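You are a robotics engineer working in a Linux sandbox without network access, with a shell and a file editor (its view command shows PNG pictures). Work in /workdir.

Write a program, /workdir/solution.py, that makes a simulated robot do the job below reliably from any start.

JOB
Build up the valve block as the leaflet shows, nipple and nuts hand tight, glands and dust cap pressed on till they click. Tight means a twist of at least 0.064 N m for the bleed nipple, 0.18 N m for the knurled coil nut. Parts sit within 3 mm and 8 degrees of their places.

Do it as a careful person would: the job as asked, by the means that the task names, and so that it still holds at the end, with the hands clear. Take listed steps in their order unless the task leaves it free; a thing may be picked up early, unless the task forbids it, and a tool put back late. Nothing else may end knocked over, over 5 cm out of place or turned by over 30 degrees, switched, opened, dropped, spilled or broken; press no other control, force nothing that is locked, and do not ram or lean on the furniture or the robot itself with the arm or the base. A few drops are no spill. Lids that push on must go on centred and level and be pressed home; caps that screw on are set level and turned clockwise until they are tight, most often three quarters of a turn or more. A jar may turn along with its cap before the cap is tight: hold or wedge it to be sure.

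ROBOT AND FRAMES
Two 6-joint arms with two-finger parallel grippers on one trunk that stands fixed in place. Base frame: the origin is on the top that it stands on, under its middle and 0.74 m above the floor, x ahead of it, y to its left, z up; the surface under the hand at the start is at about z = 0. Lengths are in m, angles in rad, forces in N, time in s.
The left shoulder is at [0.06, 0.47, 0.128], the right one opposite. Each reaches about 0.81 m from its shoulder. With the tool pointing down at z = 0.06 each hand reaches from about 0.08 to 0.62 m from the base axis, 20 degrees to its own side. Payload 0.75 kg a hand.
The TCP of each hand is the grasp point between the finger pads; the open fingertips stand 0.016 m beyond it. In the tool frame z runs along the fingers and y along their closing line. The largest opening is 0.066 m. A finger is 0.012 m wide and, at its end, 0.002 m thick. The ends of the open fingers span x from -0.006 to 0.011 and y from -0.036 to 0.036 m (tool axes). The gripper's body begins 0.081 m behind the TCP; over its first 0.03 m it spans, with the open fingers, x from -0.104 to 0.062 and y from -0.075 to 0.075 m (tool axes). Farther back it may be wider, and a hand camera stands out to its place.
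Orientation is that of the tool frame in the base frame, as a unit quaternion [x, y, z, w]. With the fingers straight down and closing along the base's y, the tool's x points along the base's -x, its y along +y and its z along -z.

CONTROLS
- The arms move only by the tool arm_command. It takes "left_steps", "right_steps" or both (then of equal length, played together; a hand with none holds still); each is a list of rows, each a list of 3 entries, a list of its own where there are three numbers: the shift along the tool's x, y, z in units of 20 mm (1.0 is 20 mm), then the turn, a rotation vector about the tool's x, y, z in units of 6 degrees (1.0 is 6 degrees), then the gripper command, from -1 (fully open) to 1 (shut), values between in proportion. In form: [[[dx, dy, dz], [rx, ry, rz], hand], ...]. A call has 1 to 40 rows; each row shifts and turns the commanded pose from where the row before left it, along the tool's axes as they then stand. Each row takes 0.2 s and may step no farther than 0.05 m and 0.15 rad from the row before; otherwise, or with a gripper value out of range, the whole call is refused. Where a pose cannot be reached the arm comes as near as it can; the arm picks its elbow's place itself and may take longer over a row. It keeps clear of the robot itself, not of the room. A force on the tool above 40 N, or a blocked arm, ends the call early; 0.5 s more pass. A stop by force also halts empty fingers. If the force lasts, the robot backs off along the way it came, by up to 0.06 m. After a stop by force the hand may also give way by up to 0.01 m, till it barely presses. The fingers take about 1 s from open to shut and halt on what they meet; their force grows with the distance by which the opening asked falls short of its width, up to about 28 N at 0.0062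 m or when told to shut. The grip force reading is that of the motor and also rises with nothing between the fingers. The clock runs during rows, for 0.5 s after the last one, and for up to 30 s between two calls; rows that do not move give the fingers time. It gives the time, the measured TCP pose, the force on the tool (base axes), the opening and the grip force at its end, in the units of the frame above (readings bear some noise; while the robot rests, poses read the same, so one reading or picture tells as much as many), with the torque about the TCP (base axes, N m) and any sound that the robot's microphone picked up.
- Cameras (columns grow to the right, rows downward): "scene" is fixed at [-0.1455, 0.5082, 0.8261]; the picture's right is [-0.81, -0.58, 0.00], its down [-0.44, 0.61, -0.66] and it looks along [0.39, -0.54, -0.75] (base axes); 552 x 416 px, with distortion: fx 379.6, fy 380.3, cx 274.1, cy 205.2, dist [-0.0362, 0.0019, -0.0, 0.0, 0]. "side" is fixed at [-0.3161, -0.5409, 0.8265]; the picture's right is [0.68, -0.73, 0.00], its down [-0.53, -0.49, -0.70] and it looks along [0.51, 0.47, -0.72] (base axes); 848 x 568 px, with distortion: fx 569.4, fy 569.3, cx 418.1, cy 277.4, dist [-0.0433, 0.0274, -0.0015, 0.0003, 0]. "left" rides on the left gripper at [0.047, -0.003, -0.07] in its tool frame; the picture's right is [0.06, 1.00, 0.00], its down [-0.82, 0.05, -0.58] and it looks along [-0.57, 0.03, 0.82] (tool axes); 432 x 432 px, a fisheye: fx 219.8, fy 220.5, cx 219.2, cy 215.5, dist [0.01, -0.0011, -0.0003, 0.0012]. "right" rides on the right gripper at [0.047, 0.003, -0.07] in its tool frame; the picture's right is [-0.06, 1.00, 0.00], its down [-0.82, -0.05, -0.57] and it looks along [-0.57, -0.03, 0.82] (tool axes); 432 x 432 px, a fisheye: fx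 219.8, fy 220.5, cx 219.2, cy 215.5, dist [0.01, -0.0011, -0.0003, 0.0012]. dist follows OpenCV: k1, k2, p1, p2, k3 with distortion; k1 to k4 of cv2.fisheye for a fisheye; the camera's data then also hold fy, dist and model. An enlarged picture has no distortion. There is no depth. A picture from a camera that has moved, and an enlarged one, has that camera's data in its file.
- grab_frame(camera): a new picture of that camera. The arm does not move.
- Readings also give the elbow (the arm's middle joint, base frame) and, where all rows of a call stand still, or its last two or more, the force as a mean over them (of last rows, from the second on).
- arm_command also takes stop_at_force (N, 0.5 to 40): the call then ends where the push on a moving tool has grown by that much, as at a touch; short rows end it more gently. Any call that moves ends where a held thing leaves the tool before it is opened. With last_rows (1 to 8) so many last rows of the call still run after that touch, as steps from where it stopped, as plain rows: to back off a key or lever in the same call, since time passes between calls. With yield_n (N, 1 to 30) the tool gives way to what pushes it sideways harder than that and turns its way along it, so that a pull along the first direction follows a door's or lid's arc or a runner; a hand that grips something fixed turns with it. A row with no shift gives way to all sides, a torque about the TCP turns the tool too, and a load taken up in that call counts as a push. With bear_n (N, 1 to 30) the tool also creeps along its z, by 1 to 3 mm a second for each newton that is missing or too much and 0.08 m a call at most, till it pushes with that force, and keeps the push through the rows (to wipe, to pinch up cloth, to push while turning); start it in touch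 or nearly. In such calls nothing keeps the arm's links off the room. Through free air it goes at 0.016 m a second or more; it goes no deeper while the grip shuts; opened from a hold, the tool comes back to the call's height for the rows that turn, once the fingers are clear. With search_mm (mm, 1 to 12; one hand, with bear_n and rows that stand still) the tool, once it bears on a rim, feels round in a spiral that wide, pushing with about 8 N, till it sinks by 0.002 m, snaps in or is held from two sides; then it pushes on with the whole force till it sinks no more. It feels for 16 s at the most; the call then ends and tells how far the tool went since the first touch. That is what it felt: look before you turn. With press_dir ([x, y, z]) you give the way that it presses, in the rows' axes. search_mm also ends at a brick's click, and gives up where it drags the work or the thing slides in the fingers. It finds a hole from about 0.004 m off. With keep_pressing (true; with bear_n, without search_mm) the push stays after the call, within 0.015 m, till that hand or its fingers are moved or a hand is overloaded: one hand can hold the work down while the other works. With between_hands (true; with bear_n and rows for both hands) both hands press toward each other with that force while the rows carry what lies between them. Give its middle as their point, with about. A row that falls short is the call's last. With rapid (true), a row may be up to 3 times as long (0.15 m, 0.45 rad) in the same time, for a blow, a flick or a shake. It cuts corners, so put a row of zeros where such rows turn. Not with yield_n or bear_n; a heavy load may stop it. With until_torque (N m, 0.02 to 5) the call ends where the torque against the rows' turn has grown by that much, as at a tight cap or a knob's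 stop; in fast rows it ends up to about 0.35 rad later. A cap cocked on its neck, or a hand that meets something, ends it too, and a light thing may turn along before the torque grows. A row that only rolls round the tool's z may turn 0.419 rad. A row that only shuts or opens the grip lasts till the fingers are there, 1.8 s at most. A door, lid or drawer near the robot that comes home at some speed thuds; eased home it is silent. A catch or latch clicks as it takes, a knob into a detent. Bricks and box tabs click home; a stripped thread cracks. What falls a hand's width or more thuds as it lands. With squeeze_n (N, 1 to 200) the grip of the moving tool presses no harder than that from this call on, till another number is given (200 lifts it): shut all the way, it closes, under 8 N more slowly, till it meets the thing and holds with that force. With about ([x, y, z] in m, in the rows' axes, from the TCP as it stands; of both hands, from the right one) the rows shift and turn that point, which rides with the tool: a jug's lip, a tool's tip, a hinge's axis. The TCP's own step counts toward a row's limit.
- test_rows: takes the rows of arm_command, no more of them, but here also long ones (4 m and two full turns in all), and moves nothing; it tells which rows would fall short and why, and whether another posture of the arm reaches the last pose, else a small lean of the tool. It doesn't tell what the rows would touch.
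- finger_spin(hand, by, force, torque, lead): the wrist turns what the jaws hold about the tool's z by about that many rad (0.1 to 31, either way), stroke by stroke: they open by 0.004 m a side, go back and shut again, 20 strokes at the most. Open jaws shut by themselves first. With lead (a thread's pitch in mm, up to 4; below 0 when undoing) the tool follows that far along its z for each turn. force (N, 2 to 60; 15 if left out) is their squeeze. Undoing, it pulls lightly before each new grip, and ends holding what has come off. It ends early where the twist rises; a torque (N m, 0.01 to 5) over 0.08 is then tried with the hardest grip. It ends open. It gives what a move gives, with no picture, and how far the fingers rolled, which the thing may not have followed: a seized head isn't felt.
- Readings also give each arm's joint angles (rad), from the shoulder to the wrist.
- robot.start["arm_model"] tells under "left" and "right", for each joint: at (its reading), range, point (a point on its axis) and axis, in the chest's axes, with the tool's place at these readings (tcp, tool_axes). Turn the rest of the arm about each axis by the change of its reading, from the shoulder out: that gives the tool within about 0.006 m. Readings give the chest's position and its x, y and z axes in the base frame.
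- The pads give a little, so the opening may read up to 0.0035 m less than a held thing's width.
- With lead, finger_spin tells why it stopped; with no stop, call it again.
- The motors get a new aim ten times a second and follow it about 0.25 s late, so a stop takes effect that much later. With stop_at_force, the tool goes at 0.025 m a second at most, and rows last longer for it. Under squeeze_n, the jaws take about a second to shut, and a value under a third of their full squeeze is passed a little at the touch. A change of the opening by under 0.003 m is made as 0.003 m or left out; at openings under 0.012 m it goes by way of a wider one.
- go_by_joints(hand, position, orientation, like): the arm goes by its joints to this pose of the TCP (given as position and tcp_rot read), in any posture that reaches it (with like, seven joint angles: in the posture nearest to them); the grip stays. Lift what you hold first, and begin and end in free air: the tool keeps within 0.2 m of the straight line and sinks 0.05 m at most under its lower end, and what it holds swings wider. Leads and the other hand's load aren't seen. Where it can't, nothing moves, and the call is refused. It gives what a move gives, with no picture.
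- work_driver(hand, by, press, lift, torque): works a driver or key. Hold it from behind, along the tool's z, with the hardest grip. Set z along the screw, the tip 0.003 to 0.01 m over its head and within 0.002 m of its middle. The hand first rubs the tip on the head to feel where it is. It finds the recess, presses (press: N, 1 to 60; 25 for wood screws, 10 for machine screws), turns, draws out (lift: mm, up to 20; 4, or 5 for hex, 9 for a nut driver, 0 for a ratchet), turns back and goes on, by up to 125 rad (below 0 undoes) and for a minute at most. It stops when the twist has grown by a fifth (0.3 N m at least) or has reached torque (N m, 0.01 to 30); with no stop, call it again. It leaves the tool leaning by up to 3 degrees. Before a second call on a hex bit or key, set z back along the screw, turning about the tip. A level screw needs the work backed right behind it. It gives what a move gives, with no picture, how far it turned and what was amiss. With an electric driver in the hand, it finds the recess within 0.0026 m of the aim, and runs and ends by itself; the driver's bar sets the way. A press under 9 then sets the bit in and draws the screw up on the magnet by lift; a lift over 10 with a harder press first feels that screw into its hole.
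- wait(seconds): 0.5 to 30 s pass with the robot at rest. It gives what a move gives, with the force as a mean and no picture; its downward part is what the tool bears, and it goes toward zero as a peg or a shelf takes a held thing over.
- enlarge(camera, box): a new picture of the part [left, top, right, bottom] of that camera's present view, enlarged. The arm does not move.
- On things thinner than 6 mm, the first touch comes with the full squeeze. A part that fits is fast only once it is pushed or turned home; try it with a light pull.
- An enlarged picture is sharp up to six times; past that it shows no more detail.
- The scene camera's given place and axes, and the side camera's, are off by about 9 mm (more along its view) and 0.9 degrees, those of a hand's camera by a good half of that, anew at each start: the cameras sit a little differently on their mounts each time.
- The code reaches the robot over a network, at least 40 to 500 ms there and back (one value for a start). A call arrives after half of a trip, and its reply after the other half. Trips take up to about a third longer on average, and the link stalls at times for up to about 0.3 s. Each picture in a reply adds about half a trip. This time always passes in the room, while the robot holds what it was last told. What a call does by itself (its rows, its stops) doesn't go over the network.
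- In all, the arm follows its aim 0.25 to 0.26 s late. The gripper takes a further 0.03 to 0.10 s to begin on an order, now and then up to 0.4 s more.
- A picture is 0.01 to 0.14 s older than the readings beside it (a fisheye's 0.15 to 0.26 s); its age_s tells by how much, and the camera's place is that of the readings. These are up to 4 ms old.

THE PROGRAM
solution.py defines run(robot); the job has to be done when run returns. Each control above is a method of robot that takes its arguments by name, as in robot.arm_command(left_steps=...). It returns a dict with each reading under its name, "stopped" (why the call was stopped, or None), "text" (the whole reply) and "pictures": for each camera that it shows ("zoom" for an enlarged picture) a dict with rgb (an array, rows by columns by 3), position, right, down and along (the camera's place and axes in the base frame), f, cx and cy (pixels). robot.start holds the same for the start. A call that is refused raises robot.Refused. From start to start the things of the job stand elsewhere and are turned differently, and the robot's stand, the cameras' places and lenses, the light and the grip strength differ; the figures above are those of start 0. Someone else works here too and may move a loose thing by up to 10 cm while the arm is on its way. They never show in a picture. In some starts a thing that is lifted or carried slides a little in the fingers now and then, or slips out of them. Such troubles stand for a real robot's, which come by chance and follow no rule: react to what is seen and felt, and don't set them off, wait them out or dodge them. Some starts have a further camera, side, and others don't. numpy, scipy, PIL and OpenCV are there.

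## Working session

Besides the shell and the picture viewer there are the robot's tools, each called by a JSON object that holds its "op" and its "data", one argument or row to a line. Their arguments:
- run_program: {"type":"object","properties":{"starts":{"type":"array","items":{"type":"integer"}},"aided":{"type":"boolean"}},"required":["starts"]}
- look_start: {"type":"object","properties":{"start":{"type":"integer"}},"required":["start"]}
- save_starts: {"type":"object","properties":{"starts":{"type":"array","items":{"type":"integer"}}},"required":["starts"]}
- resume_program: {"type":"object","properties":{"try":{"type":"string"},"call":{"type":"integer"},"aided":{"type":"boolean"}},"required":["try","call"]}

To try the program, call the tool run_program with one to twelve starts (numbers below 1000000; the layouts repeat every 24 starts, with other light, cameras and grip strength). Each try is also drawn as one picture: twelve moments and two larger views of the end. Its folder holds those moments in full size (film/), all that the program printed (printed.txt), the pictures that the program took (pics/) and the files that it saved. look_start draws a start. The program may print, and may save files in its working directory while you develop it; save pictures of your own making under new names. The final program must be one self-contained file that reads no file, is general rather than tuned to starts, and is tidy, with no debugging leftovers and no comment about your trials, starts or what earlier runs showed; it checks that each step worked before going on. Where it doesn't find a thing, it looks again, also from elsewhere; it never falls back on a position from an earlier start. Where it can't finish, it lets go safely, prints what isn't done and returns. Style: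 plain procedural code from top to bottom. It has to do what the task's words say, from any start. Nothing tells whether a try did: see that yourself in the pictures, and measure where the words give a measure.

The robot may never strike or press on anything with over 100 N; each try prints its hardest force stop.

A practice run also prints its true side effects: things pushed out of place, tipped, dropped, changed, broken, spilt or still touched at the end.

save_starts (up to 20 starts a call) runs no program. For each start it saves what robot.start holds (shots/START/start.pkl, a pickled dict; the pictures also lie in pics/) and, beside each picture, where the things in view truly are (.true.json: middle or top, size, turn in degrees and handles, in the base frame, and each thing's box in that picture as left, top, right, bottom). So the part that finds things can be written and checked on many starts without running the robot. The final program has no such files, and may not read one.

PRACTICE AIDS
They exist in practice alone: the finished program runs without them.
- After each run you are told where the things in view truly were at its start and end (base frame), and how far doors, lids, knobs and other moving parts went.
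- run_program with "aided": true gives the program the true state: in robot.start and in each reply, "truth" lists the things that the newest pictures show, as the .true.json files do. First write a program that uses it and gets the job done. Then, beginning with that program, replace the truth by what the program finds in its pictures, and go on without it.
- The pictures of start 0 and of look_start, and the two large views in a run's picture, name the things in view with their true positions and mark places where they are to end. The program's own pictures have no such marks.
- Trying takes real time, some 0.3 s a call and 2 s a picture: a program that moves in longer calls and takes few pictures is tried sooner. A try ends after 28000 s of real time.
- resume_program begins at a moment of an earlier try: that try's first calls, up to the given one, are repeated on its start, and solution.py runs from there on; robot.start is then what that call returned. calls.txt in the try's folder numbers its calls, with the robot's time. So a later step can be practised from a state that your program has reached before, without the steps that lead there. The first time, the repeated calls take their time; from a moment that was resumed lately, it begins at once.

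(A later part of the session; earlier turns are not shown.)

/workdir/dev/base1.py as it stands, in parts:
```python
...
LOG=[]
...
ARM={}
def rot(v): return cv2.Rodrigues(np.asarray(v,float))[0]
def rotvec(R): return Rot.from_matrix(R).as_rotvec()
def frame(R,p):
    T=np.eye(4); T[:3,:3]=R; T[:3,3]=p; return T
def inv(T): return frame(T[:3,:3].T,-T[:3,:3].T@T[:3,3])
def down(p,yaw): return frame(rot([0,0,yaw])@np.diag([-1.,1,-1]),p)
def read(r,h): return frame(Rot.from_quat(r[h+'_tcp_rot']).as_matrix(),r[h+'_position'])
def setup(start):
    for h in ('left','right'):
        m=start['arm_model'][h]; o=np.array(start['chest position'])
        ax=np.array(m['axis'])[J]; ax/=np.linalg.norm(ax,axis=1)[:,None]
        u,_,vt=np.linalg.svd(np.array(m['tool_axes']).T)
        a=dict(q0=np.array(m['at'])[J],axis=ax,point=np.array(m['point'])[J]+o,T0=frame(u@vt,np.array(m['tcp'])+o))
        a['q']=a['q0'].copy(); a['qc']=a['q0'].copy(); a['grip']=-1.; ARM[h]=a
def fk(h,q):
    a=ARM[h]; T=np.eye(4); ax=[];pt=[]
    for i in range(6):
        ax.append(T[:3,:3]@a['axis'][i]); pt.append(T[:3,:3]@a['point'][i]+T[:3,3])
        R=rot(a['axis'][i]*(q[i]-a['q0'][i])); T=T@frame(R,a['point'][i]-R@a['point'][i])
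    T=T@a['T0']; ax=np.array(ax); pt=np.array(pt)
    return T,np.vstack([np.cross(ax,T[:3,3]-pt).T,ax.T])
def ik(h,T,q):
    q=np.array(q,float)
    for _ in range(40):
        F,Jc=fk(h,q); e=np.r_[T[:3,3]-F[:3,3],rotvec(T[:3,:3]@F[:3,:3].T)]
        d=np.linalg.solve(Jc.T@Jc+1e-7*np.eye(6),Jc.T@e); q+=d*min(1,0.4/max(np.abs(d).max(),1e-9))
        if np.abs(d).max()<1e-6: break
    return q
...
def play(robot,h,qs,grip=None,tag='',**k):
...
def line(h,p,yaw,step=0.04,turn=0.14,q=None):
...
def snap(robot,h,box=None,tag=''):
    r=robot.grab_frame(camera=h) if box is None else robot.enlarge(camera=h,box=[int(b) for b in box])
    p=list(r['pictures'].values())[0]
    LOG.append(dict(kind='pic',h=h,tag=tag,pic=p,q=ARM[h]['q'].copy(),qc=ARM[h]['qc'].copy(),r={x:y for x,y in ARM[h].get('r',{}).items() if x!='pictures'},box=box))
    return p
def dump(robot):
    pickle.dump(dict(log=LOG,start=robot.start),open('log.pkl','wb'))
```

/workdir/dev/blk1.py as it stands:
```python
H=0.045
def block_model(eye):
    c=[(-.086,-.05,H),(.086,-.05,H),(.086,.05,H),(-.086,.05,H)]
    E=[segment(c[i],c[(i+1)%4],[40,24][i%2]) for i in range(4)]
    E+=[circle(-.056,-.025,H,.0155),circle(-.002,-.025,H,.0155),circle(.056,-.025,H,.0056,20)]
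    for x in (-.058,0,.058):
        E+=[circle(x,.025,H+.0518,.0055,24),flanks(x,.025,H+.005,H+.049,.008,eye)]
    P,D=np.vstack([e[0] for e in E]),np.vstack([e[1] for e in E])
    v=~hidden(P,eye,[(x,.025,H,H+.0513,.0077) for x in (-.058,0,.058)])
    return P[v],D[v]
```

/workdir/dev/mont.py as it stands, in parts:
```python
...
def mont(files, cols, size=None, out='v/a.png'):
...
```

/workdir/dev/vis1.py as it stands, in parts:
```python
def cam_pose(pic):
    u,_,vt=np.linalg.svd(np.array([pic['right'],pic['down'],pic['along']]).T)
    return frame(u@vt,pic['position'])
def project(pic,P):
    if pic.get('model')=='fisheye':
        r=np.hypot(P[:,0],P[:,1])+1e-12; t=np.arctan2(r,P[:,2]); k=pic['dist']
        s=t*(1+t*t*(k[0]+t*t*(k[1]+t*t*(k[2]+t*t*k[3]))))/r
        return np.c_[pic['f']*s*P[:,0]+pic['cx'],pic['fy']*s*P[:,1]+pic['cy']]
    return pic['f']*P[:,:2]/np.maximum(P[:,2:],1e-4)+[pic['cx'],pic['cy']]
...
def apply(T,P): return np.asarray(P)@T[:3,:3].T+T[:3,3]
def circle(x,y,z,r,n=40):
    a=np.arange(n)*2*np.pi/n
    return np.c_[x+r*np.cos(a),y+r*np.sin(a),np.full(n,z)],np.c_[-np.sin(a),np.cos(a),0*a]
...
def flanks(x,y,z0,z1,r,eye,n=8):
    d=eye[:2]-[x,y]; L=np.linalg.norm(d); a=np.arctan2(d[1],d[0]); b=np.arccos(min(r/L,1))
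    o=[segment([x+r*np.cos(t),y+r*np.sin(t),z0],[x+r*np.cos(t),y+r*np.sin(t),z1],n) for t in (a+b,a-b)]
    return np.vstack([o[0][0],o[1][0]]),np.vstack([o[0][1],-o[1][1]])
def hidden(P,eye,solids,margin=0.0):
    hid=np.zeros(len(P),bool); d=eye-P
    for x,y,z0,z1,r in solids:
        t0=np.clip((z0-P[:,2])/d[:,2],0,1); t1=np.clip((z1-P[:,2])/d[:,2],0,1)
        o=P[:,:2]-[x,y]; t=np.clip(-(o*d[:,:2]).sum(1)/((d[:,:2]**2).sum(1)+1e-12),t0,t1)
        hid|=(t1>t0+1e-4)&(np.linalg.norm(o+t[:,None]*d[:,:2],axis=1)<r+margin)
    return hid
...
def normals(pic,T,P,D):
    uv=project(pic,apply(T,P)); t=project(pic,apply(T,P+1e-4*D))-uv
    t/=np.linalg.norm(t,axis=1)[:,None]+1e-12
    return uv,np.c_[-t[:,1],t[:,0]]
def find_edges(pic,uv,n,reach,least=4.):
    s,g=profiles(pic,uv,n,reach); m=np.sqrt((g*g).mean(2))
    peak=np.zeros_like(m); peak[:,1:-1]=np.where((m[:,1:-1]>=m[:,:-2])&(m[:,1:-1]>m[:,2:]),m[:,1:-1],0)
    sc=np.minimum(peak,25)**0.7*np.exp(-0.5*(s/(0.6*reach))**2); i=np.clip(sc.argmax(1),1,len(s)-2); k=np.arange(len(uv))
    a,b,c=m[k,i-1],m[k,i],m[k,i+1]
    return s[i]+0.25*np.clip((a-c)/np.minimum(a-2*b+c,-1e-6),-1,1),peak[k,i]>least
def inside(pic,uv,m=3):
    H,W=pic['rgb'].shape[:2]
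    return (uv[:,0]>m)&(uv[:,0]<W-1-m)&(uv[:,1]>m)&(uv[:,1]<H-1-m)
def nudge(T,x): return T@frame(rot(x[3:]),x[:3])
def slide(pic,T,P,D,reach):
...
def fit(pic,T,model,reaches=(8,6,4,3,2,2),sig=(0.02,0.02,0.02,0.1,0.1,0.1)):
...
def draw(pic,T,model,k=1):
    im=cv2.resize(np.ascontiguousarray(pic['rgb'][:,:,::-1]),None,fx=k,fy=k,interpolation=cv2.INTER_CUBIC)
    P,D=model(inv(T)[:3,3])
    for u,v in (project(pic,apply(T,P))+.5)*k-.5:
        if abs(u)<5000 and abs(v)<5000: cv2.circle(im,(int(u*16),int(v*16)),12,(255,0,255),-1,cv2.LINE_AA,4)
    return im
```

View /workdir/v/a.png

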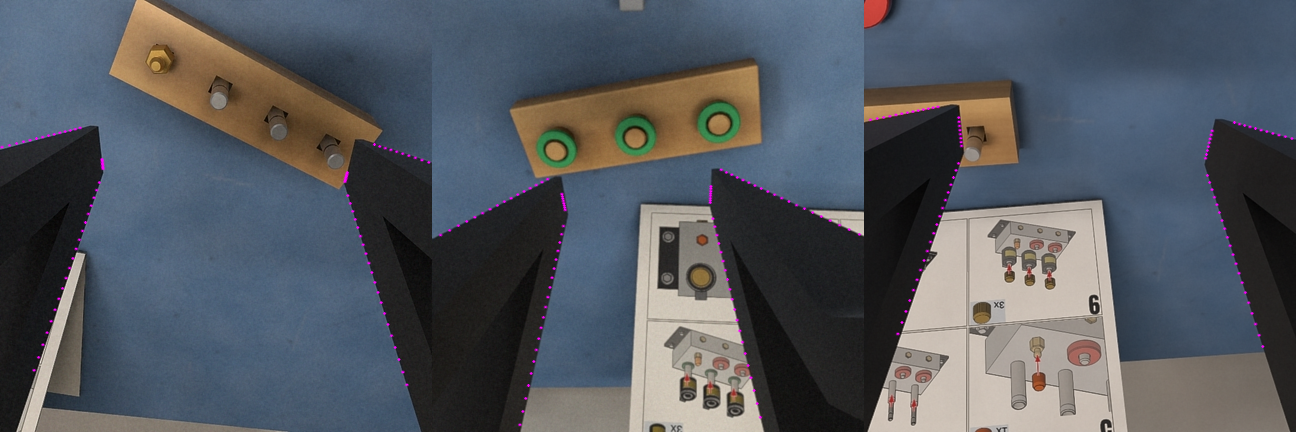

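```bash
cd /workdir; cat > dev/cal1.py <<'EOF'
OBS=[]; CAL=dict(x=np.zeros(27))
def true_tool(h,q,x=None):
    x=CAL['x'] if x is None else x; o=3+12*(h=='right')
    return fk(h,q+x[o:o+6])[0]
def true_cam(h,q,x=None):
    x=CAL['x'] if x is None else x; o=3+12*(h=='right')
    return true_tool(h,q,x)@nudge(ARM[h]['M'],x[o+6:o+12])
def block_pose(x=None):
    x=CAL['x'] if x is None else x
    return frame(rot([0,0,x[2]]),[x[0],x[1],0])
def pic_q(h,pic): return ik(h,cam_pose(pic)@inv(ARM[h]['M']),ARM[h]['q'])
def calibrate():
    sig=np.r_[1,1,10,([.03,.01,.01,.06,.03,.04]+[.006]*3+[.008]*3)*2]; c=frame(np.eye(3),[0,0,.06])
    def res(x):
        o=[x/sig]
        for h,q,T in OBS:
            E=inv(block_pose(x)@c)@true_cam(h,q,x)@T@c; o.append(np.r_[E[:3,3]/.0003,rotvec(E[:3,:3])/.0025])
        return np.concatenate(o)
    x=CAL['x']
    for _ in range(3):
        e=res(x); Jc=np.array([(res(x+d)-e)/1e-6 for d in np.eye(27)*1e-6]).T; x=x-np.linalg.lstsq(Jc,e,rcond=None)[0]
    CAL['x']=x
    return res(x)[27:].std()
def top_view(pic,C,z,x0,y0,nx,ny,res):
    X,Y=np.meshgrid(x0+np.arange(nx)*res,y0+np.arange(ny)*res)
    P=apply(inv(C),np.c_[X.ravel(),Y.ravel(),np.full(X.size,z)]); uv=project(pic,P).astype(np.float32)
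    return cv2.remap(pic['rgb'],uv[:,0].reshape(ny,nx),uv[:,1].reshape(ny,nx),cv2.INTER_LINEAR)
def find_block(pic,C):
    res=.002; x0,y0=-.05,-.25; im=top_view(pic,C,H,x0,y0,250,250,res)
    im=cv2.GaussianBlur(np.sqrt(im.astype(np.float32))*16,(0,0),.8)
    gx=cv2.Sobel(im,cv2.CV_32F,1,0)/8; gy=cv2.Sobel(im,cv2.CV_32F,0,1)/8; maps=[]
    for a in np.arange(12)*np.pi/12:
        m=np.clip((np.linalg.norm(gx*np.cos(a)+gy*np.sin(a),axis=2)-2*np.linalg.norm(gy*np.cos(a)-gx*np.sin(a),axis=2))/12,0,1)
        maps.append(np.pad(cv2.GaussianBlur(cv2.dilate(m.astype(np.float32),np.ones((4,4))),(0,0),1),60))
    P,D=block_model(np.array([0,0,1.])); k=P[:,2]<H+.001; P,D=P[k],D[k]; c=[]
    for yaw in np.radians(np.arange(0,360,4)):
        R=rot([0,0,yaw]); sc=0
        for p,d in zip(P@R.T,D@R.T):
            u,v=np.round(p[:2]/res).astype(int)+60
            sc=sc+maps[int(np.round(np.arctan2(d[0],-d[1])/np.pi*12))%12][v:v+250,u:u+250]
        v,u=np.unravel_index(sc.argmax(),sc.shape); c.append((sc.max()/len(P),frame(R,[x0+u*res,y0+v*res,0])))
    c.sort(key=lambda t:-t[0])
    fits=[fit(pic,inv(C)@B,block_model,(12,10,8,6,4,3,2,2),sig=(.1,.1,.1,1,1,1)) for s,B in c[:6]]
    return max(fits,key=lambda t:t[1]['good'])
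def to_joints(h,T,q=None):
    o=3+12*(h=='right'); off=CAL['x'][o:o+6]
    return ik(h,T,(ARM[h]['qc'] if q is None else q)+off)-off
def travel(robot,h,p,yaw,lean=(0,0,0),hold=1,tag=''):
    qs=line(h,p,yaw); T=down(p,yaw); T[:3,:3]=rot(lean)@T[:3,:3]; q1=to_joints(h,T,qs[-1]); d=q1-qs[-1]
    if np.abs(d).max()/len(qs)>.015:
        n=int(np.abs(d).max()/.08)+1; qs=qs+[qs[-1]+d*(i+1)/n for i in range(n)]
    else: qs=[q+d*(i+1)/len(qs) for i,q in enumerate(qs)]
    return play(robot,h,qs+[qs[-1]]*hold,tag=tag)
FISH={}
def aim(robot,h,P,radius,tag=''):
    c=apply(inv(true_cam(h,ARM[h]['q'])),[P]); u,v=project(FISH[h],c)[0]; r=max(36,220*radius/np.linalg.norm(c))
    u=np.clip(u,r,432-r); v=np.clip(v,r,432-r)
    return snap(robot,h,[u-r,v-r,u+r,v+r],tag)
def see_block(robot,h,first=False):
    pic=snap(robot,h,[95,20,345,270],'cal'); q=pic_q(h,pic); C=true_cam(h,q)
    if first: T,f=find_block(pic,C)
    else:
        T=inv(C)@block_pose(); T,sc=slide(pic,T,*block_model(inv(T)[:3,3]),40); T,f=fit(pic,T,block_model,(10,8,6,4,3,2,2),sig=(.1,.1,.1,1,1,1))
    pic.pop('soft',None); LOG[-1]['T']=T; LOG[-1]['good']=f['good']
    if f['good']>.6:
        if not OBS: B=C@T; CAL['x'][:3]=B[0,3],B[1,3],np.arctan2(B[1,0],B[0,0])
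        OBS.append((h,q,T)); calibrate()
    return f['good']
def setup2(start):
    setup(start)
    for h in ARM:
        FISH[h]=start['pictures'][h]; ARM[h]['M']=inv(ARM[h]['T0'])@cam_pose(FISH[h])
EOF
cat dev/base1.py dev/vis1.py dev/blk1.py dev/cal1.py > solution.py; cat >> solution.py <<'EOF'
def run(robot):
    setup2(robot.start); rng=np.random.default_rng(0); truth=robot.start['truth']
    mode={2696:'left',3323:'right',3103:'fric',3168:'fric'}.get(int(round(robot.start['left_position'][0]*1e4)),'left')
    try:
      for h,s in (('left',1),('right',-1)):
        a=ARM[h]; T=down([0.25,0.4*s,0.3],0)
        r=robot.go_by_joints(hand=h,position=T[:3,3].tolist(),orientation=Rot.from_matrix(T[:3,:3]).as_quat().tolist())
        a['qc']=ik(h,T,a['qc']); a['r']=r; print(r['clock'],r[h+'_position'],r[h+'_tcp_rot'],r[h+'_joint angles'],a['qc'].round(3))
      if mode=='fric':
        h='right'; a=ARM[h]; play(robot,h,line(h,[0.19,-0.03,0.16],-0.0)); q0=a['qc'].copy(); band=np.array([3,13,10,3,6,4])/1000
        for k in list(range(0,16))+list(range(16,-16,-1))+list(range(-16,1)):
            play(robot,h,[q0+k*np.array([.6,1.5,1.5,.6,1,.8])/1000],tag='ramp')
        for name,amps,rep in (('A',np.linspace(1.6,.4,12),1),('B',np.linspace(1.3,.6,8),2),('C',np.linspace(2.2,.6,20),1),('D',np.linspace(1.3,.5,18),2)):
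          for i in range(7):
            q1=q0+rng.normal(0,1,6)*0.02
            play(robot,h,[q1]*2+[q1+band*f*(-1)**k for k,f in enumerate(amps) for _ in range(rep)]+[q1],tag='dg'+name)
        for n in (1,4,10):
          for i in range(6):
            d=np.array([1,1,1,1,1,1])*(-1)**i; q1=q0+rng.normal(0,1,6)*0.01
            play(robot,h,[q1-d*(band+.012)]*2+[q1+d*(band-.012*(1-(k+1)/n)) for k in range(n)],tag='slide%d'%n); LOG[-1]['q1']=q1
      else:
        h=mode; s=1 if h=='left' else -1; a=ARM[h]
        travel(robot,h,[0.24,0.03*s,0.22],0); print('first',see_block(robot,h,True))
        for yaw,lean,z in ((1.2,(0,0,0),.17),(2.6,(0,0,0),.18),(1.5,(.4,0,0),.18),(0.2,(-.4,0,0),.18),(-1.2,(0,0,0),.17),(0,(0,.35,0),.18),(0,(0,-.3,0),.2),(0.6,(.3,.2,0),.2),(-.5,(-.3,.2,0),.2)):
            yaw*=-s; p=block_pose()[:3,3]+[0,0,.06]+rot(lean)@(rot([0,0,yaw])@[0.02,0,0]+[0,0,z-.06])
            travel(robot,h,p,yaw,lean,2); print('%.2f'%see_block(robot,h),end=' ')
        print(CAL['x'].round(4))
        travel(robot,h,[0.2,0.12*s,0.25],0); travel(robot,h,[0.17,0.33*s,0.2],0)
        for g in (-1,-.4,.2,.6,.85):
            play(robot,h,[a['qc']]*7,g); w=a['r'][h+'_opening']
            if w>.02: snap(robot,h,[130,120,310,300],'fing')
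            else: snap(robot,h,[130,120,310,300],'fing'); snap(robot,h,[184,140,256,212],'fing')
        a['grip']=-1; done=set()
        for t in truth:
            c=np.array(t['centre'])
            if t['name'] in done or c[1]*s<0.15: continue
            done.add(t['name'])
            for yaw,lean,d in ((0,0,.06),(-s*1.2,0,.045),(0,.6,.05)):
                if lean and c[0]<.12: yaw=-s*2.6
                lv=rot([0,0,yaw])@[0,-lean,0]
                p=c+rot(lv)@[0,0,d+t['size'][2]/2]-rot([0,0,yaw])@[0.01,0,0]; p[2]=max(p[2],.08)
                if lean: travel(robot,h,p+[0,0,.04],yaw)
                travel(robot,h,p,yaw,lv,2); aim(robot,h,c,max(t['size'])*.65,t['name']); LOG[-1]['truth']=t
            travel(robot,h,p+[0,0,.06],0)
    finally:
        pickle.dump(dict(log=LOG,start=robot.start,x=CAL['x'],obs=OBS),open('log.pkl','wb'))
EOF
cat > t9.py <<'EOF'
exec(open('solution.py').read())
for run in('006_start0','006_start6'):
  D=pickle.load(open(f'runs/{run}/log.pkl','rb')); setup2(D['start'])
  for l in [l for l in D['log'] if l['kind']=='pic' and l['tag']=='cal'][::8]:
    t=time.time(); T,f=find_block(l['pic'],cam_pose(l['pic'])); print(f['good'],(cam_pose(l['pic'])@T)[:3,3],time.time()-t)
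EOF
python3 t9.py
```

```text
0.9449275362318841 [ 0.18623127 -0.00862866  0.00461232] 0.806086540222168
0.9533527696793003 [ 0.18790836 -0.00741162  0.00431832] 0.7454509735107422
0.8991097922848664 [ 0.1765757  -0.01431706  0.00089407] 0.75852370262146
0.8788819875776398 [ 0.17711572 -0.00857075  0.00053314] 0.7989509105682373
0.9449275362318841 [ 0.15220674 -0.02191478  0.00891054] 0.7133815288543701
0.9125364431486881 [ 0.15593889 -0.01728269  0.00919242] 0.7161617279052734
0.9125364431486881 [ 0.18348365 -0.00965257  0.00191735] 0.7103161811828613
0.926605504587156 [ 0.17966208 -0.00584533  0.00214875] 0.7260761260986328
```

{"op": "run_program", "data": {
  "starts": [0,6,2,4],
  "aided": true
}}

```text
start 0: the program ran to its end; ended at 133 s after 76 calls; force stops 0; side effects: none; picture: runs/007_start0/film.png
truly, at the start (base frame, m): piston middle [0.083, 0.174, 0.025], turned -103.0 degrees; piston middle [0.069, 0.245, 0.025], turned -79.0 degrees; valve plunger middle [0.283, 0.318, 0.035], turned -111.0 degrees; coil seal middle [0.295, -0.215, 0.033], turned -83.0 degrees; solenoid coil middle [0.255, -0.061, 0.02], turned -88.0 degrees; valve plunger middle [0.269, 0.281, 0.035], turned -111.0 degrees; coil seal middle [0.302, -0.27, 0.033], turned -83.0 degrees; solenoid coil middle [0.199, -0.264, 0.02], turned -93.0 degrees; valve plunger middle [0.254, 0.243, 0.035], turned -111.0 degrees; coil seal middle [0.308, -0.326, 0.033], turned -83.0 degrees; solenoid coil middle [0.14, -0.347, 0.02], turned -58.0 degrees; piston gland middle [0.115, 0.108, 0.009], turned -82.0 degrees; piston gland middle [0.141, 0.284, 0.009], turned -67.0 degrees; bleed nipple middle [0.24, 0.206, 0.037], turned -111.0 degrees; dust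 cap middle [0.076, 0.287, 0.008], turned -119.0 degrees; knurled coil nut middle [0.128, -0.256, 0.011], turned -117.0 degrees
truly, at the end (base frame, m): piston middle [0.083, 0.174, 0.025], turned -103.0 degrees; piston middle [0.069, 0.245, 0.025], turned -79.0 degrees; valve plunger middle [0.283, 0.318, 0.035], turned -111.0 degrees; coil seal middle [0.295, -0.215, 0.033], turned -83.0 degrees; solenoid coil middle [0.255, -0.061, 0.02], turned -88.0 degrees; valve plunger middle [0.269, 0.281, 0.035], turned -111.0 degrees; coil seal middle [0.302, -0.27, 0.033], turned -83.0 degrees; solenoid coil middle [0.199, -0.264, 0.02], turned -93.0 degrees; valve plunger middle [0.254, 0.243, 0.035], turned -111.0 degrees; coil seal middle [0.308, -0.326, 0.033], turned -83.0 degrees; solenoid coil middle [0.14, -0.347, 0.02], turned -58.0 degrees; piston gland middle [0.115, 0.108, 0.009], turned -82.0 degrees; piston gland middle [0.141, 0.284, 0.009], turned -67.0 degrees; bleed nipple middle [0.24, 0.206, 0.037], turned -111.0 degrees; dust cap middle [0.076, 0.287, 0.008], turned -119.0 degrees; knurled coil nut middle [0.128, -0.256, 0.011], turned -117.0 degrees
1.2 [0.251, 0.3988, 0.2982] [0.002, 1.0, 0.003, -0.008] [0.356, -0.471, 0.0, 1.787, 0.0, 1.843, 0.353] [ 0.353 -0.484  1.79   0.     1.836  0.352]
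2.4 [0.2519, -0.3997, 0.2977] [-0.002, 1.0, -0.004, -0.007] [0.353, -0.471, 0.0, 1.789, -0.002, 1.84, 0.349] [ 0.353 -0.484  1.79   0.     1.836  0.352]
first 0.9475218658892128
0.90 0.87 0.92 0.94 0.92 0.92 0.88 0.77 0.98 [ 1.6720e-01 -2.1500e-02 -1.5932e+00  1.0000e-04  1.9000e-03  8.7000e-03
  6.1700e-02 -1.9100e-02  1.9800e-02 -2.1000e-03  8.0000e-04  3.2000e-03
 -1.2000e-03 -1.3000e-03 -1.7000e-03  0.0000e+00  0.0000e+00  0.0000e+00
  0.0000e+00  0.0000e+00  0.0000e+00  0.0000e+00  0.0000e+00  0.0000e+00
  0.0000e+00  0.0000e+00  0.0000e+00]

start 6: the program ran to its end; ended at 102 s after 52 calls; force stops 0; side effects: none; picture: runs/007_start6/film.png
truly, at the start (base frame, m): piston middle [-0.002, 0.152, 0.025], turned -97.0 degrees; piston middle [0.065, 0.208, 0.025], turned -110.0 degrees; valve plunger middle [0.325, 0.195, 0.035], turned -89.0 degrees; coil seal middle [0.335, -0.148, 0.033], turned -99.0 degrees; solenoid coil middle [0.116, -0.145, 0.02], turned -126.0 degrees; valve plunger middle [0.326, 0.155, 0.035], turned -89.0 degrees; coil seal middle [0.327, -0.204, 0.033], turned -99.0 degrees; solenoid coil middle [0.204, -0.202, 0.02], turned -99.0 degrees; valve plunger middle [0.326, 0.115, 0.035], turned -89.0 degrees; coil seal middle [0.319, -0.259, 0.033], turned -99.0 degrees; solenoid coil middle [0.196, -0.28, 0.02], turned -89.0 degrees; piston gland middle [0.24, 0.137, 0.009], turned -56.0 degrees; piston gland middle [0.15, 0.163, 0.009], turned -60.0 degrees; bleed nipple middle [0.327, 0.075, 0.037], turned -89.0 degrees; dust cap middle [-0.003, 0.295, 0.008], turned -86.0 degrees; knurled coil nut middle [0.06, -0.06, 0.011], turned -75.0 degrees
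truly, at the end (base frame, m): piston middle [-0.002, 0.152, 0.025], turned -97.0 degrees; piston middle [0.065, 0.208, 0.025], turned -110.0 degrees; valve plunger middle [0.325, 0.195, 0.035], turned -89.0 degrees; coil seal middle [0.335, -0.148, 0.033], turned -99.0 degrees; solenoid coil middle [0.116, -0.145, 0.02], turned -126.0 degrees; valve plunger middle [0.326, 0.155, 0.035], turned -89.0 degrees; coil seal middle [0.327, -0.204, 0.033], turned -99.0 degrees; solenoid coil middle [0.204, -0.202, 0.02], turned -99.0 degrees; valve plunger middle [0.326, 0.115, 0.035], turned -89.0 degrees; coil seal middle [0.319, -0.259, 0.033], turned -99.0 degrees; solenoid coil middle [0.196, -0.28, 0.02], turned -89.0 degrees; piston gland middle [0.24, 0.137, 0.009], turned -56.0 degrees; piston gland middle [0.15, 0.163, 0.009], turned -60.0 degrees; bleed nipple middle [0.327, 0.075, 0.037], turned -89.0 degrees; dust cap middle [-0.003, 0.295, 0.008], turned -86.0 degrees; knurled coil nut middle [0.06, -0.06, 0.011], turned -75.0 degrees
1.4 [0.2525, 0.3985, 0.298] [0.001, 1.0, 0.0, -0.004] [0.353, -0.473, 0.0, 1.789, 0.003, 1.833, 0.351] [ 0.353 -0.485  1.79   0.     1.837  0.352]
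4.0 [0.2512, -0.3986, 0.2982] [-0.001, 1.0, -0.003, -0.006] [0.358, -0.473, 0.0, 1.789, 0.0, 1.84, 0.354] [ 0.353 -0.484  1.79   0.     1.837  0.352]
first 0.9072463768115943
0.94 0.85 0.92 0.81 0.94 0.84 0.90 0.94 0.92 [ 1.7190e-01 -1.3900e-02 -1.5626e+00  0.0000e+00  0.0000e+00 -0.0000e+00
 -0.0000e+00  0.0000e+00  0.0000e+00 -0.0000e+00 -0.0000e+00  0.0000e+00
  0.0000e+00 -0.0000e+00  0.0000e+00  1.0000e-04  7.4000e-03  4.9000e-03
  8.4000e-03  5.0000e-04  1.7600e-02 -1.6000e-03 -5.1000e-03 -6.6000e-03
 -4.8000e-03 -3.8000e-03 -1.6000e-03]

start 2: the program ran to its end; ended at 287 s after 114 calls; force stops 0; side effects: none; picture: runs/007_start2/film.png
truly, at the start (base frame, m): piston middle [0.08, 0.142, 0.025], turned -64.0 degrees; piston middle [0.164, 0.308, 0.025], turned -98.0 degrees; valve plunger middle [0.306, 0.2, 0.035], turned -114.0 degrees; coil seal middle [0.294, -0.205, 0.033], turned -87.0 degrees; solenoid coil middle [0.134, -0.145, 0.02], turned -91.0 degrees; valve plunger middle [0.29, 0.163, 0.035], turned -114.0 degrees; coil seal middle [0.297, -0.261, 0.033], turned -87.0 degrees; solenoid coil middle [0.201, -0.223, 0.02], turned -118.0 degrees; valve plunger middle [0.274, 0.126, 0.035], turned -114.0 degrees; coil seal middle [0.301, -0.317, 0.033], turned -87.0 degrees; solenoid coil middle [0.111, -0.233, 0.02], turned -57.0 degrees; piston gland middle [0.15, 0.125, 0.009], turned -72.0 degrees; piston gland middle [0.064, 0.209, 0.009], turned -68.0 degrees; bleed nipple middle [0.258, 0.09, 0.037], turned -114.0 degrees; dust cap middle [-0.013, 0.219, 0.008], turned -103.0 degrees; knurled coil nut middle [0.007, -0.18, 0.011], turned -107.0 degrees
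truly, at the end (base frame, m): piston middle [0.08, 0.142, 0.025], turned -64.0 degrees; piston middle [0.164, 0.308, 0.025], turned -98.0 degrees; valve plunger middle [0.306, 0.2, 0.035], turned -114.0 degrees; coil seal middle [0.294, -0.205, 0.033], turned -87.0 degrees; solenoid coil middle [0.134, -0.145, 0.02], turned -91.0 degrees; valve plunger middle [0.29, 0.163, 0.035], turned -114.0 degrees; coil seal middle [0.297, -0.261, 0.033], turned -87.0 degrees; solenoid coil middle [0.201, -0.223, 0.02], turned -118.0 degrees; valve plunger middle [0.274, 0.126, 0.035], turned -114.0 degrees; coil seal middle [0.301, -0.317, 0.033], turned -87.0 degrees; solenoid coil middle [0.111, -0.233, 0.02], turned -57.0 degrees; piston gland middle [0.15, 0.125, 0.009], turned -72.0 degrees; piston gland middle [0.064, 0.209, 0.009], turned -68.0 degrees; bleed nipple middle [0.258, 0.09, 0.037], turned -114.0 degrees; dust cap middle [-0.013, 0.219, 0.008], turned -103.0 degrees; knurled coil nut middle [0.007, -0.18, 0.011], turned -107.0 degrees
1.7 [0.2517, 0.3995, 0.2974] [0.0, 1.0, 0.003, -0.007] [0.354, -0.471, 0.0, 1.789, -0.002, 1.84, 0.353] [ 0.353 -0.484  1.791  0.     1.836  0.353]
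3.9 [0.253, -0.3977, 0.2975] [0.0, 1.0, -0.002, -0.004] [0.358, -0.469, 0.0, 1.789, 0.0, 1.831, 0.358] [ 0.352 -0.485  1.791  0.     1.836  0.352]

start 4: the program ran to its end; ended at 245 s after 114 calls; force stops 0; side effects: none; picture: runs/007_start4/film.png
truly, at the start (base frame, m): piston middle [0.107, 0.044, 0.025], turned -113.0 degrees; piston middle [-0.016, 0.126, 0.025], turned -119.0 degrees; valve plunger middle [0.219, 0.199, 0.035], turned -76.0 degrees; coil seal middle [0.296, -0.161, 0.033], turned -93.0 degrees; solenoid coil middle [0.163, -0.198, 0.02], turned -114.0 degrees; valve plunger middle [0.229, 0.16, 0.035], turned -76.0 degrees; coil seal middle [0.293, -0.216, 0.033], turned -93.0 degrees; solenoid coil middle [0.148, -0.265, 0.02], turned -85.0 degrees; valve plunger middle [0.238, 0.121, 0.035], turned -76.0 degrees; coil seal middle [0.29, -0.272, 0.033], turned -93.0 degrees; solenoid coil middle [0.172, -0.336, 0.02], turned -102.0 degrees; piston gland middle [0.069, 0.172, 0.009], turned -87.0 degrees; piston gland middle [0.077, 0.239, 0.009], turned -88.0 degrees; bleed nipple middle [0.248, 0.082, 0.037], turned -76.0 degrees; dust cap middle [0.023, 0.232, 0.008], turned -80.0 degrees; knurled coil nut middle [0.092, -0.248, 0.011], turned -85.0 degrees
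truly, at the end (base frame, m): piston middle [0.107, 0.044, 0.025], turned -113.0 degrees; piston middle [-0.016, 0.126, 0.025], turned -119.0 degrees; valve plunger middle [0.219, 0.199, 0.035], turned -76.0 degrees; coil seal middle [0.296, -0.161, 0.033], turned -93.0 degrees; solenoid coil middle [0.163, -0.198, 0.02], turned -114.0 degrees; valve plunger middle [0.229, 0.16, 0.035], turned -76.0 degrees; coil seal middle [0.293, -0.216, 0.033], turned -93.0 degrees; solenoid coil middle [0.148, -0.265, 0.02], turned -85.0 degrees; valve plunger middle [0.238, 0.121, 0.035], turned -76.0 degrees; coil seal middle [0.29, -0.272, 0.033], turned -93.0 degrees; solenoid coil middle [0.172, -0.336, 0.02], turned -102.0 degrees; piston gland middle [0.069, 0.172, 0.009], turned -87.0 degrees; piston gland middle [0.077, 0.239, 0.009], turned -88.0 degrees; bleed nipple middle [0.248, 0.082, 0.037], turned -76.0 degrees; dust cap middle [0.023, 0.232, 0.008], turned -80.0 degrees; knurled coil nut middle [0.092, -0.248, 0.011], turned -85.0 degrees
1.5 [0.2523, 0.3982, 0.2977] [0.0, 1.0, 0.001, -0.004] [0.356, -0.473, 0.0, 1.789, 0.002, 1.833, 0.354] [ 0.353 -0.484  1.791  0.     1.836  0.352]
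3.2 [0.2528, -0.3982, 0.2982] [-0.001, 1.0, -0.002, -0.004] [0.356, -0.469, 0.0, 1.787, 0.0, 1.834, 0.354] [ 0.353 -0.484  1.791  0.     1.836  0.352]
```

```bash
cd /workdir; ls -l --time-style=full-iso runs/007_start*/{log.pkl,solution.py} | cut -c44-
```

```text
7 19:19:50.913193771 +0000 runs/007_start0/log.pkl
7 19:17:04.329682749 +0000 runs/007_start0/solution.py
7 19:22:06.193198715 +0000 runs/007_start2/log.pkl
7 19:17:08.178712520 +0000 runs/007_start2/solution.py
7 19:21:28.533197339 +0000 runs/007_start4/log.pkl
7 19:17:08.427491295 +0000 runs/007_start4/solution.py
7 19:19:15.037192459 +0000 runs/007_start6/log.pkl
7 19:17:09.380086688 +0000 runs/007_start6/solution.py
```

```bash
cd /workdir; cat > t10.py <<'EOF'
import pickle, cv2, numpy as np
from dev.mont import mont
for run,o in(('007_start0','v/a.png'),('007_start6','v/b.png')):
    D=pickle.load(open(f'runs/{run}/log.pkl','rb'))
    L=[l for l in D['log'] if l['kind']=='pic' and 'truth' in l]
    print([l['tag'] for l in L])
    ims=[l['pic']['rgb'][:,:,::-1].copy() for l in L]
    mont(ims[1::3]+ims[2::3],len(L)//3,300 if run.endswith('0') else 380,o)
EOF
python3 t10.py
```

```text
['piston', 'piston', 'piston', 'valve plunger', 'valve plunger', 'valve plunger', 'piston gland', 'piston gland', 'piston gland', 'bleed nipple', 'bleed nipple', 'bleed nipple', 'dust cap', 'dust cap', 'dust cap']
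['coil seal', 'coil seal', 'coil seal', 'solenoid coil', 'solenoid coil', 'solenoid coil']
```

View /workdir/v/a.png

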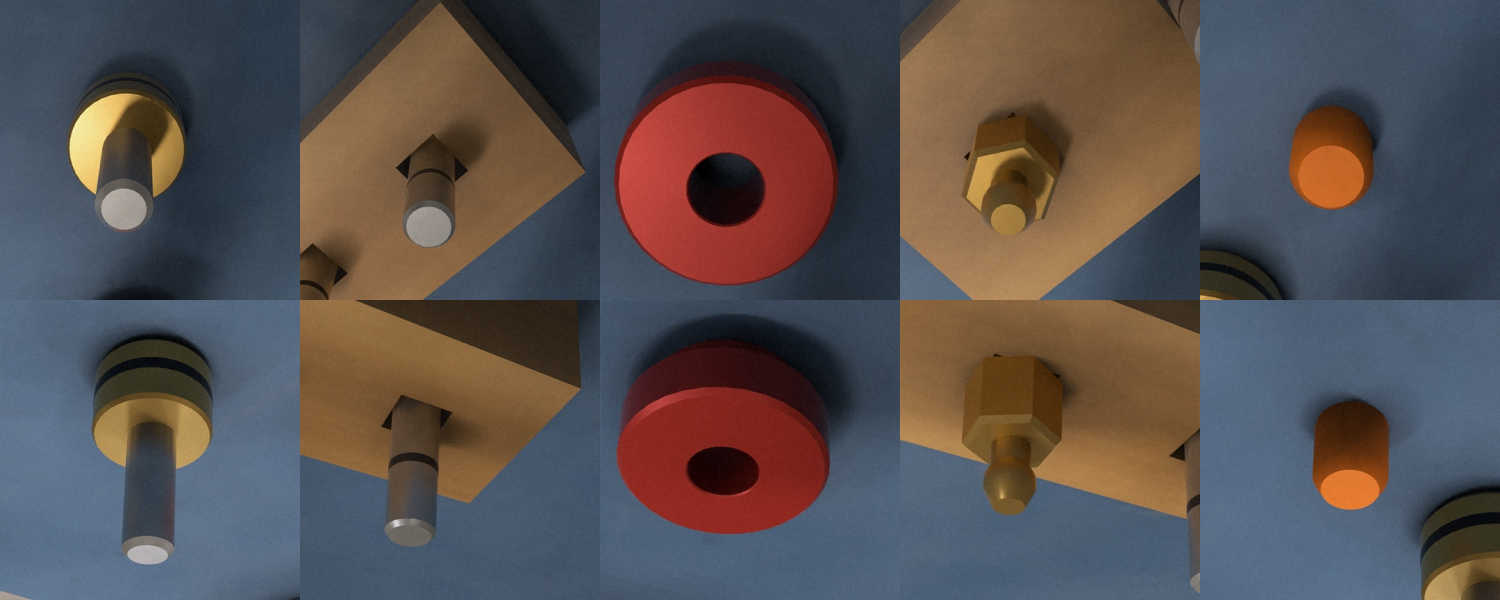

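View /workdir/v/b.png

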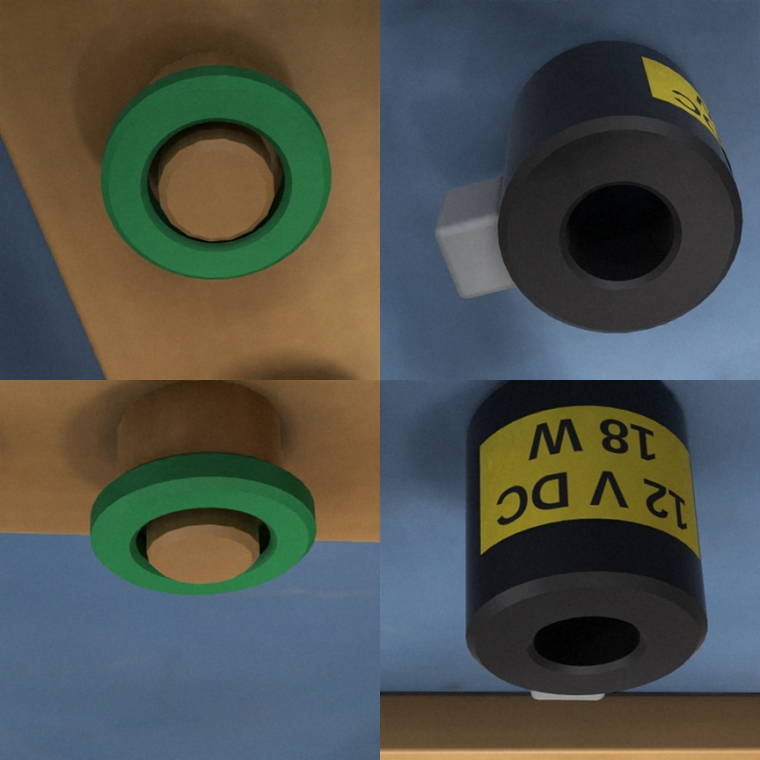

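```bash
cd /workdir
cat > t11.py <<'EOF'
for f in ('base1','vis1','blk1','cal1'): exec(open(f'dev/{f}.py').read())
from scipy.optimize import least_squares
from dev.mont import mont
np.set_printoptions(precision=2,suppress=True,linewidth=200)
# name: (params, circles(p), flanks(p), solids(p))
def spec(name,p):
    if name=='piston': r,zt,c,za,zb,rr,c2=p; return [(r-c,zt),(r,zt-c),(r,za),(r,zb),(rr-c2,50),(rr,50-c2)],[(r,1,zt-c),(rr,zt+2,48)],[(r-c,0,zt),(r,1,zt-c),(rr,zt,50-c2),(rr-c2,zt,50)]
    if name=='valve plunger': r,c,za,zb=p; return [(r-c,58),(r,58-c),(r,za),(r,zb)],[(r,34,56)],[(r,12,58-c),(r-c,12,58)]
    if name=='piston gland': r,c,zb,ri,rs=p; return [(r-c,17),(r,17-c),(r,zb),(-ri,17),(rs,1)],[(r,zb,17-c)],[(r,zb,17-c),(r-c,zb,17),(rs,0,zb)]
    if name=='dust cap': r,rt,zc=p; return [(rt,15),(r,zc),(r,0)],[(r,1,zc)],[(r,0,zc),(rt,0,15)]
    if name=='coil seal': r,c,ri,zb,rp,zp=p; return [(r-c,35),(r,35-c),(r,zb),(-ri,35),(-rp,zp)],[],[(r,zb,35-c),(r-c,zb,35),(rp,35,zp)]
    if name=='solenoid coil': r,c,ri,c2=p; return [(r-c,40),(r,40-c),(-ri-c2,40),(r,1)],[(r,2,37)],[(r,0,40-c),(r-c,0,40)]
P0={'piston':[14.7,16,1,5.5,9,5.5,1.2],'valve plunger':[4.8,1,41,43],'piston gland':[19,1,7,6.3,15],'dust cap':[7,5,13],'coil seal':[14,.8,9,30.8,6.5,38],'solenoid coil':[19,1.5,8.5,1]}
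def build(name,p,eye):
    c,f,s=spec(name,p); E=[circle(0,0,z/1000,abs(r)/1000,60) for r,z in c]+[flanks(0,0,a/1000,b/1000,r/1000,eye,12) for r,a,b in f]
    P,D=np.vstack([e[0] for e in E]),np.vstack([e[1] for e in E])
    return P,D,~hidden(P,eye,[(0,0,a/1000,b/1000-.0001,r/1000) for r,a,b in s],-.00003)
ims=[]
for run in('007_start0','007_start6'):
  D=pickle.load(open(f'runs/{run}/log.pkl','rb')); setup2(D['start']); CAL['x']=D['x']
  for name in P0:
    L=[l for l in D['log'] if l['kind']=='pic' and l['tag']==name]
    if not L: continue
    p=np.array(P0[name],float)
    def model(eye): P,Dd,v=build(name,p,eye); return P[v],Dd[v]
    for l in L:
        h=l['h']; ARM[h]['q']=l['q']; l['C']=true_cam(h,pic_q(h,l['pic'])); T=inv(l['C'])@frame(np.eye(3),np.r_[l['truth']['centre'][:2],0])
        T1,sc=slide(l['pic'],T,*model(inv(T)[:3,3]),60); l['T']=frame(T[:3,:3],T1[:3,3])
    for reach in (14,10,8,6,4,3,2):
        obs=[]
        for l in L:
            eye=inv(l['T'])[:3,3]; P,Dd,v=build(name,p,eye); uv,n=normals(l['pic'],l['T'],P,Dd); d,ok=find_edges(l['pic'],uv,n,reach); obs.append((eye,ok&v&inside(l['pic'],uv),uv+d[:,None]*n,n))
        k=len(p); p0=p.copy()
        def f(x):
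            o=[(x[:k]-p0)*.7]
            for i,(l,(eye,ok,m,n)) in enumerate(zip(L,obs)):
                T=l['T']@frame(np.eye(3),x[k+3*i:k+3*i+3]/1000); o+=[((project(l['pic'],apply(T,build(name,x[:k],eye)[0]))-m)*n).sum(1)[ok],[(l['C']@T)[2,3]*20000]]
            return np.concatenate(o)
        r=least_squares(f,np.r_[p,np.zeros(3*len(L))],loss='cauchy',f_scale=reach*.3); p=r.x[:k]
        for i,l in enumerate(L): l['T']=l['T']@frame(np.eye(3),r.x[k+3*i:k+3*i+3]/1000)
    print(name,p,np.median(np.abs(r.fun)),[((l['C']@l['T'])[:3,3]-np.r_[l['truth']['centre'][:2],0])*1000 for l in L])
    ims.append(draw(L[2]['pic'],L[2]['T'],model))
mont(ims,3)
EOF
python3 t11.py
```

```text
piston [13.58 19.45  0.    5.41 10.1   5.58  1.33] 0.259989542639793 [array([-8.02, -3.6 ,  6.5 ]), array([-4.76, -2.27, -0.  ]), array([4.25, 2.44, 1.84])]
valve plunger [ 4.97  0.84 42.48 42.48] 0.16561409946197364 [array([-2.65, -6.91,  0.  ]), array([-2.37, -5.34, -0.  ]), array([-6.04, -8.08, -0.86])]
piston gland [18.45 -0.    8.92  6.37 12.85] 0.3066291377331519 [array([-3.41, -4.78,  0.01]), array([-2.46, -3.65, -0.01]), array([-5.48, -5.4 , -1.24])]
dust cap [ 7.06  5.42 11.97] 0.18243200228212203 [array([-3.43, -3.1 , -0.01]), array([-2.75, -2.33, -0.  ]), array([-1.7 , -1.28, -1.6 ])]
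coil seal [13.36  0.01  7.95 32.11  6.66 36.91] 0.2548456327581085 [array([-5.66,  1.36,  0.21]), array([-4.2 , -1.31, -0.  ]), array([-9.19,  2.27, -1.42])]
solenoid coil [19.75  0.02  8.12  0.62] 0.3444545101015629 [array([ -5.3 ,   1.45, -10.07]), array([-7.2 ,  4.01, -9.74]), array([-3.09,  2.34, -6.89])]
```

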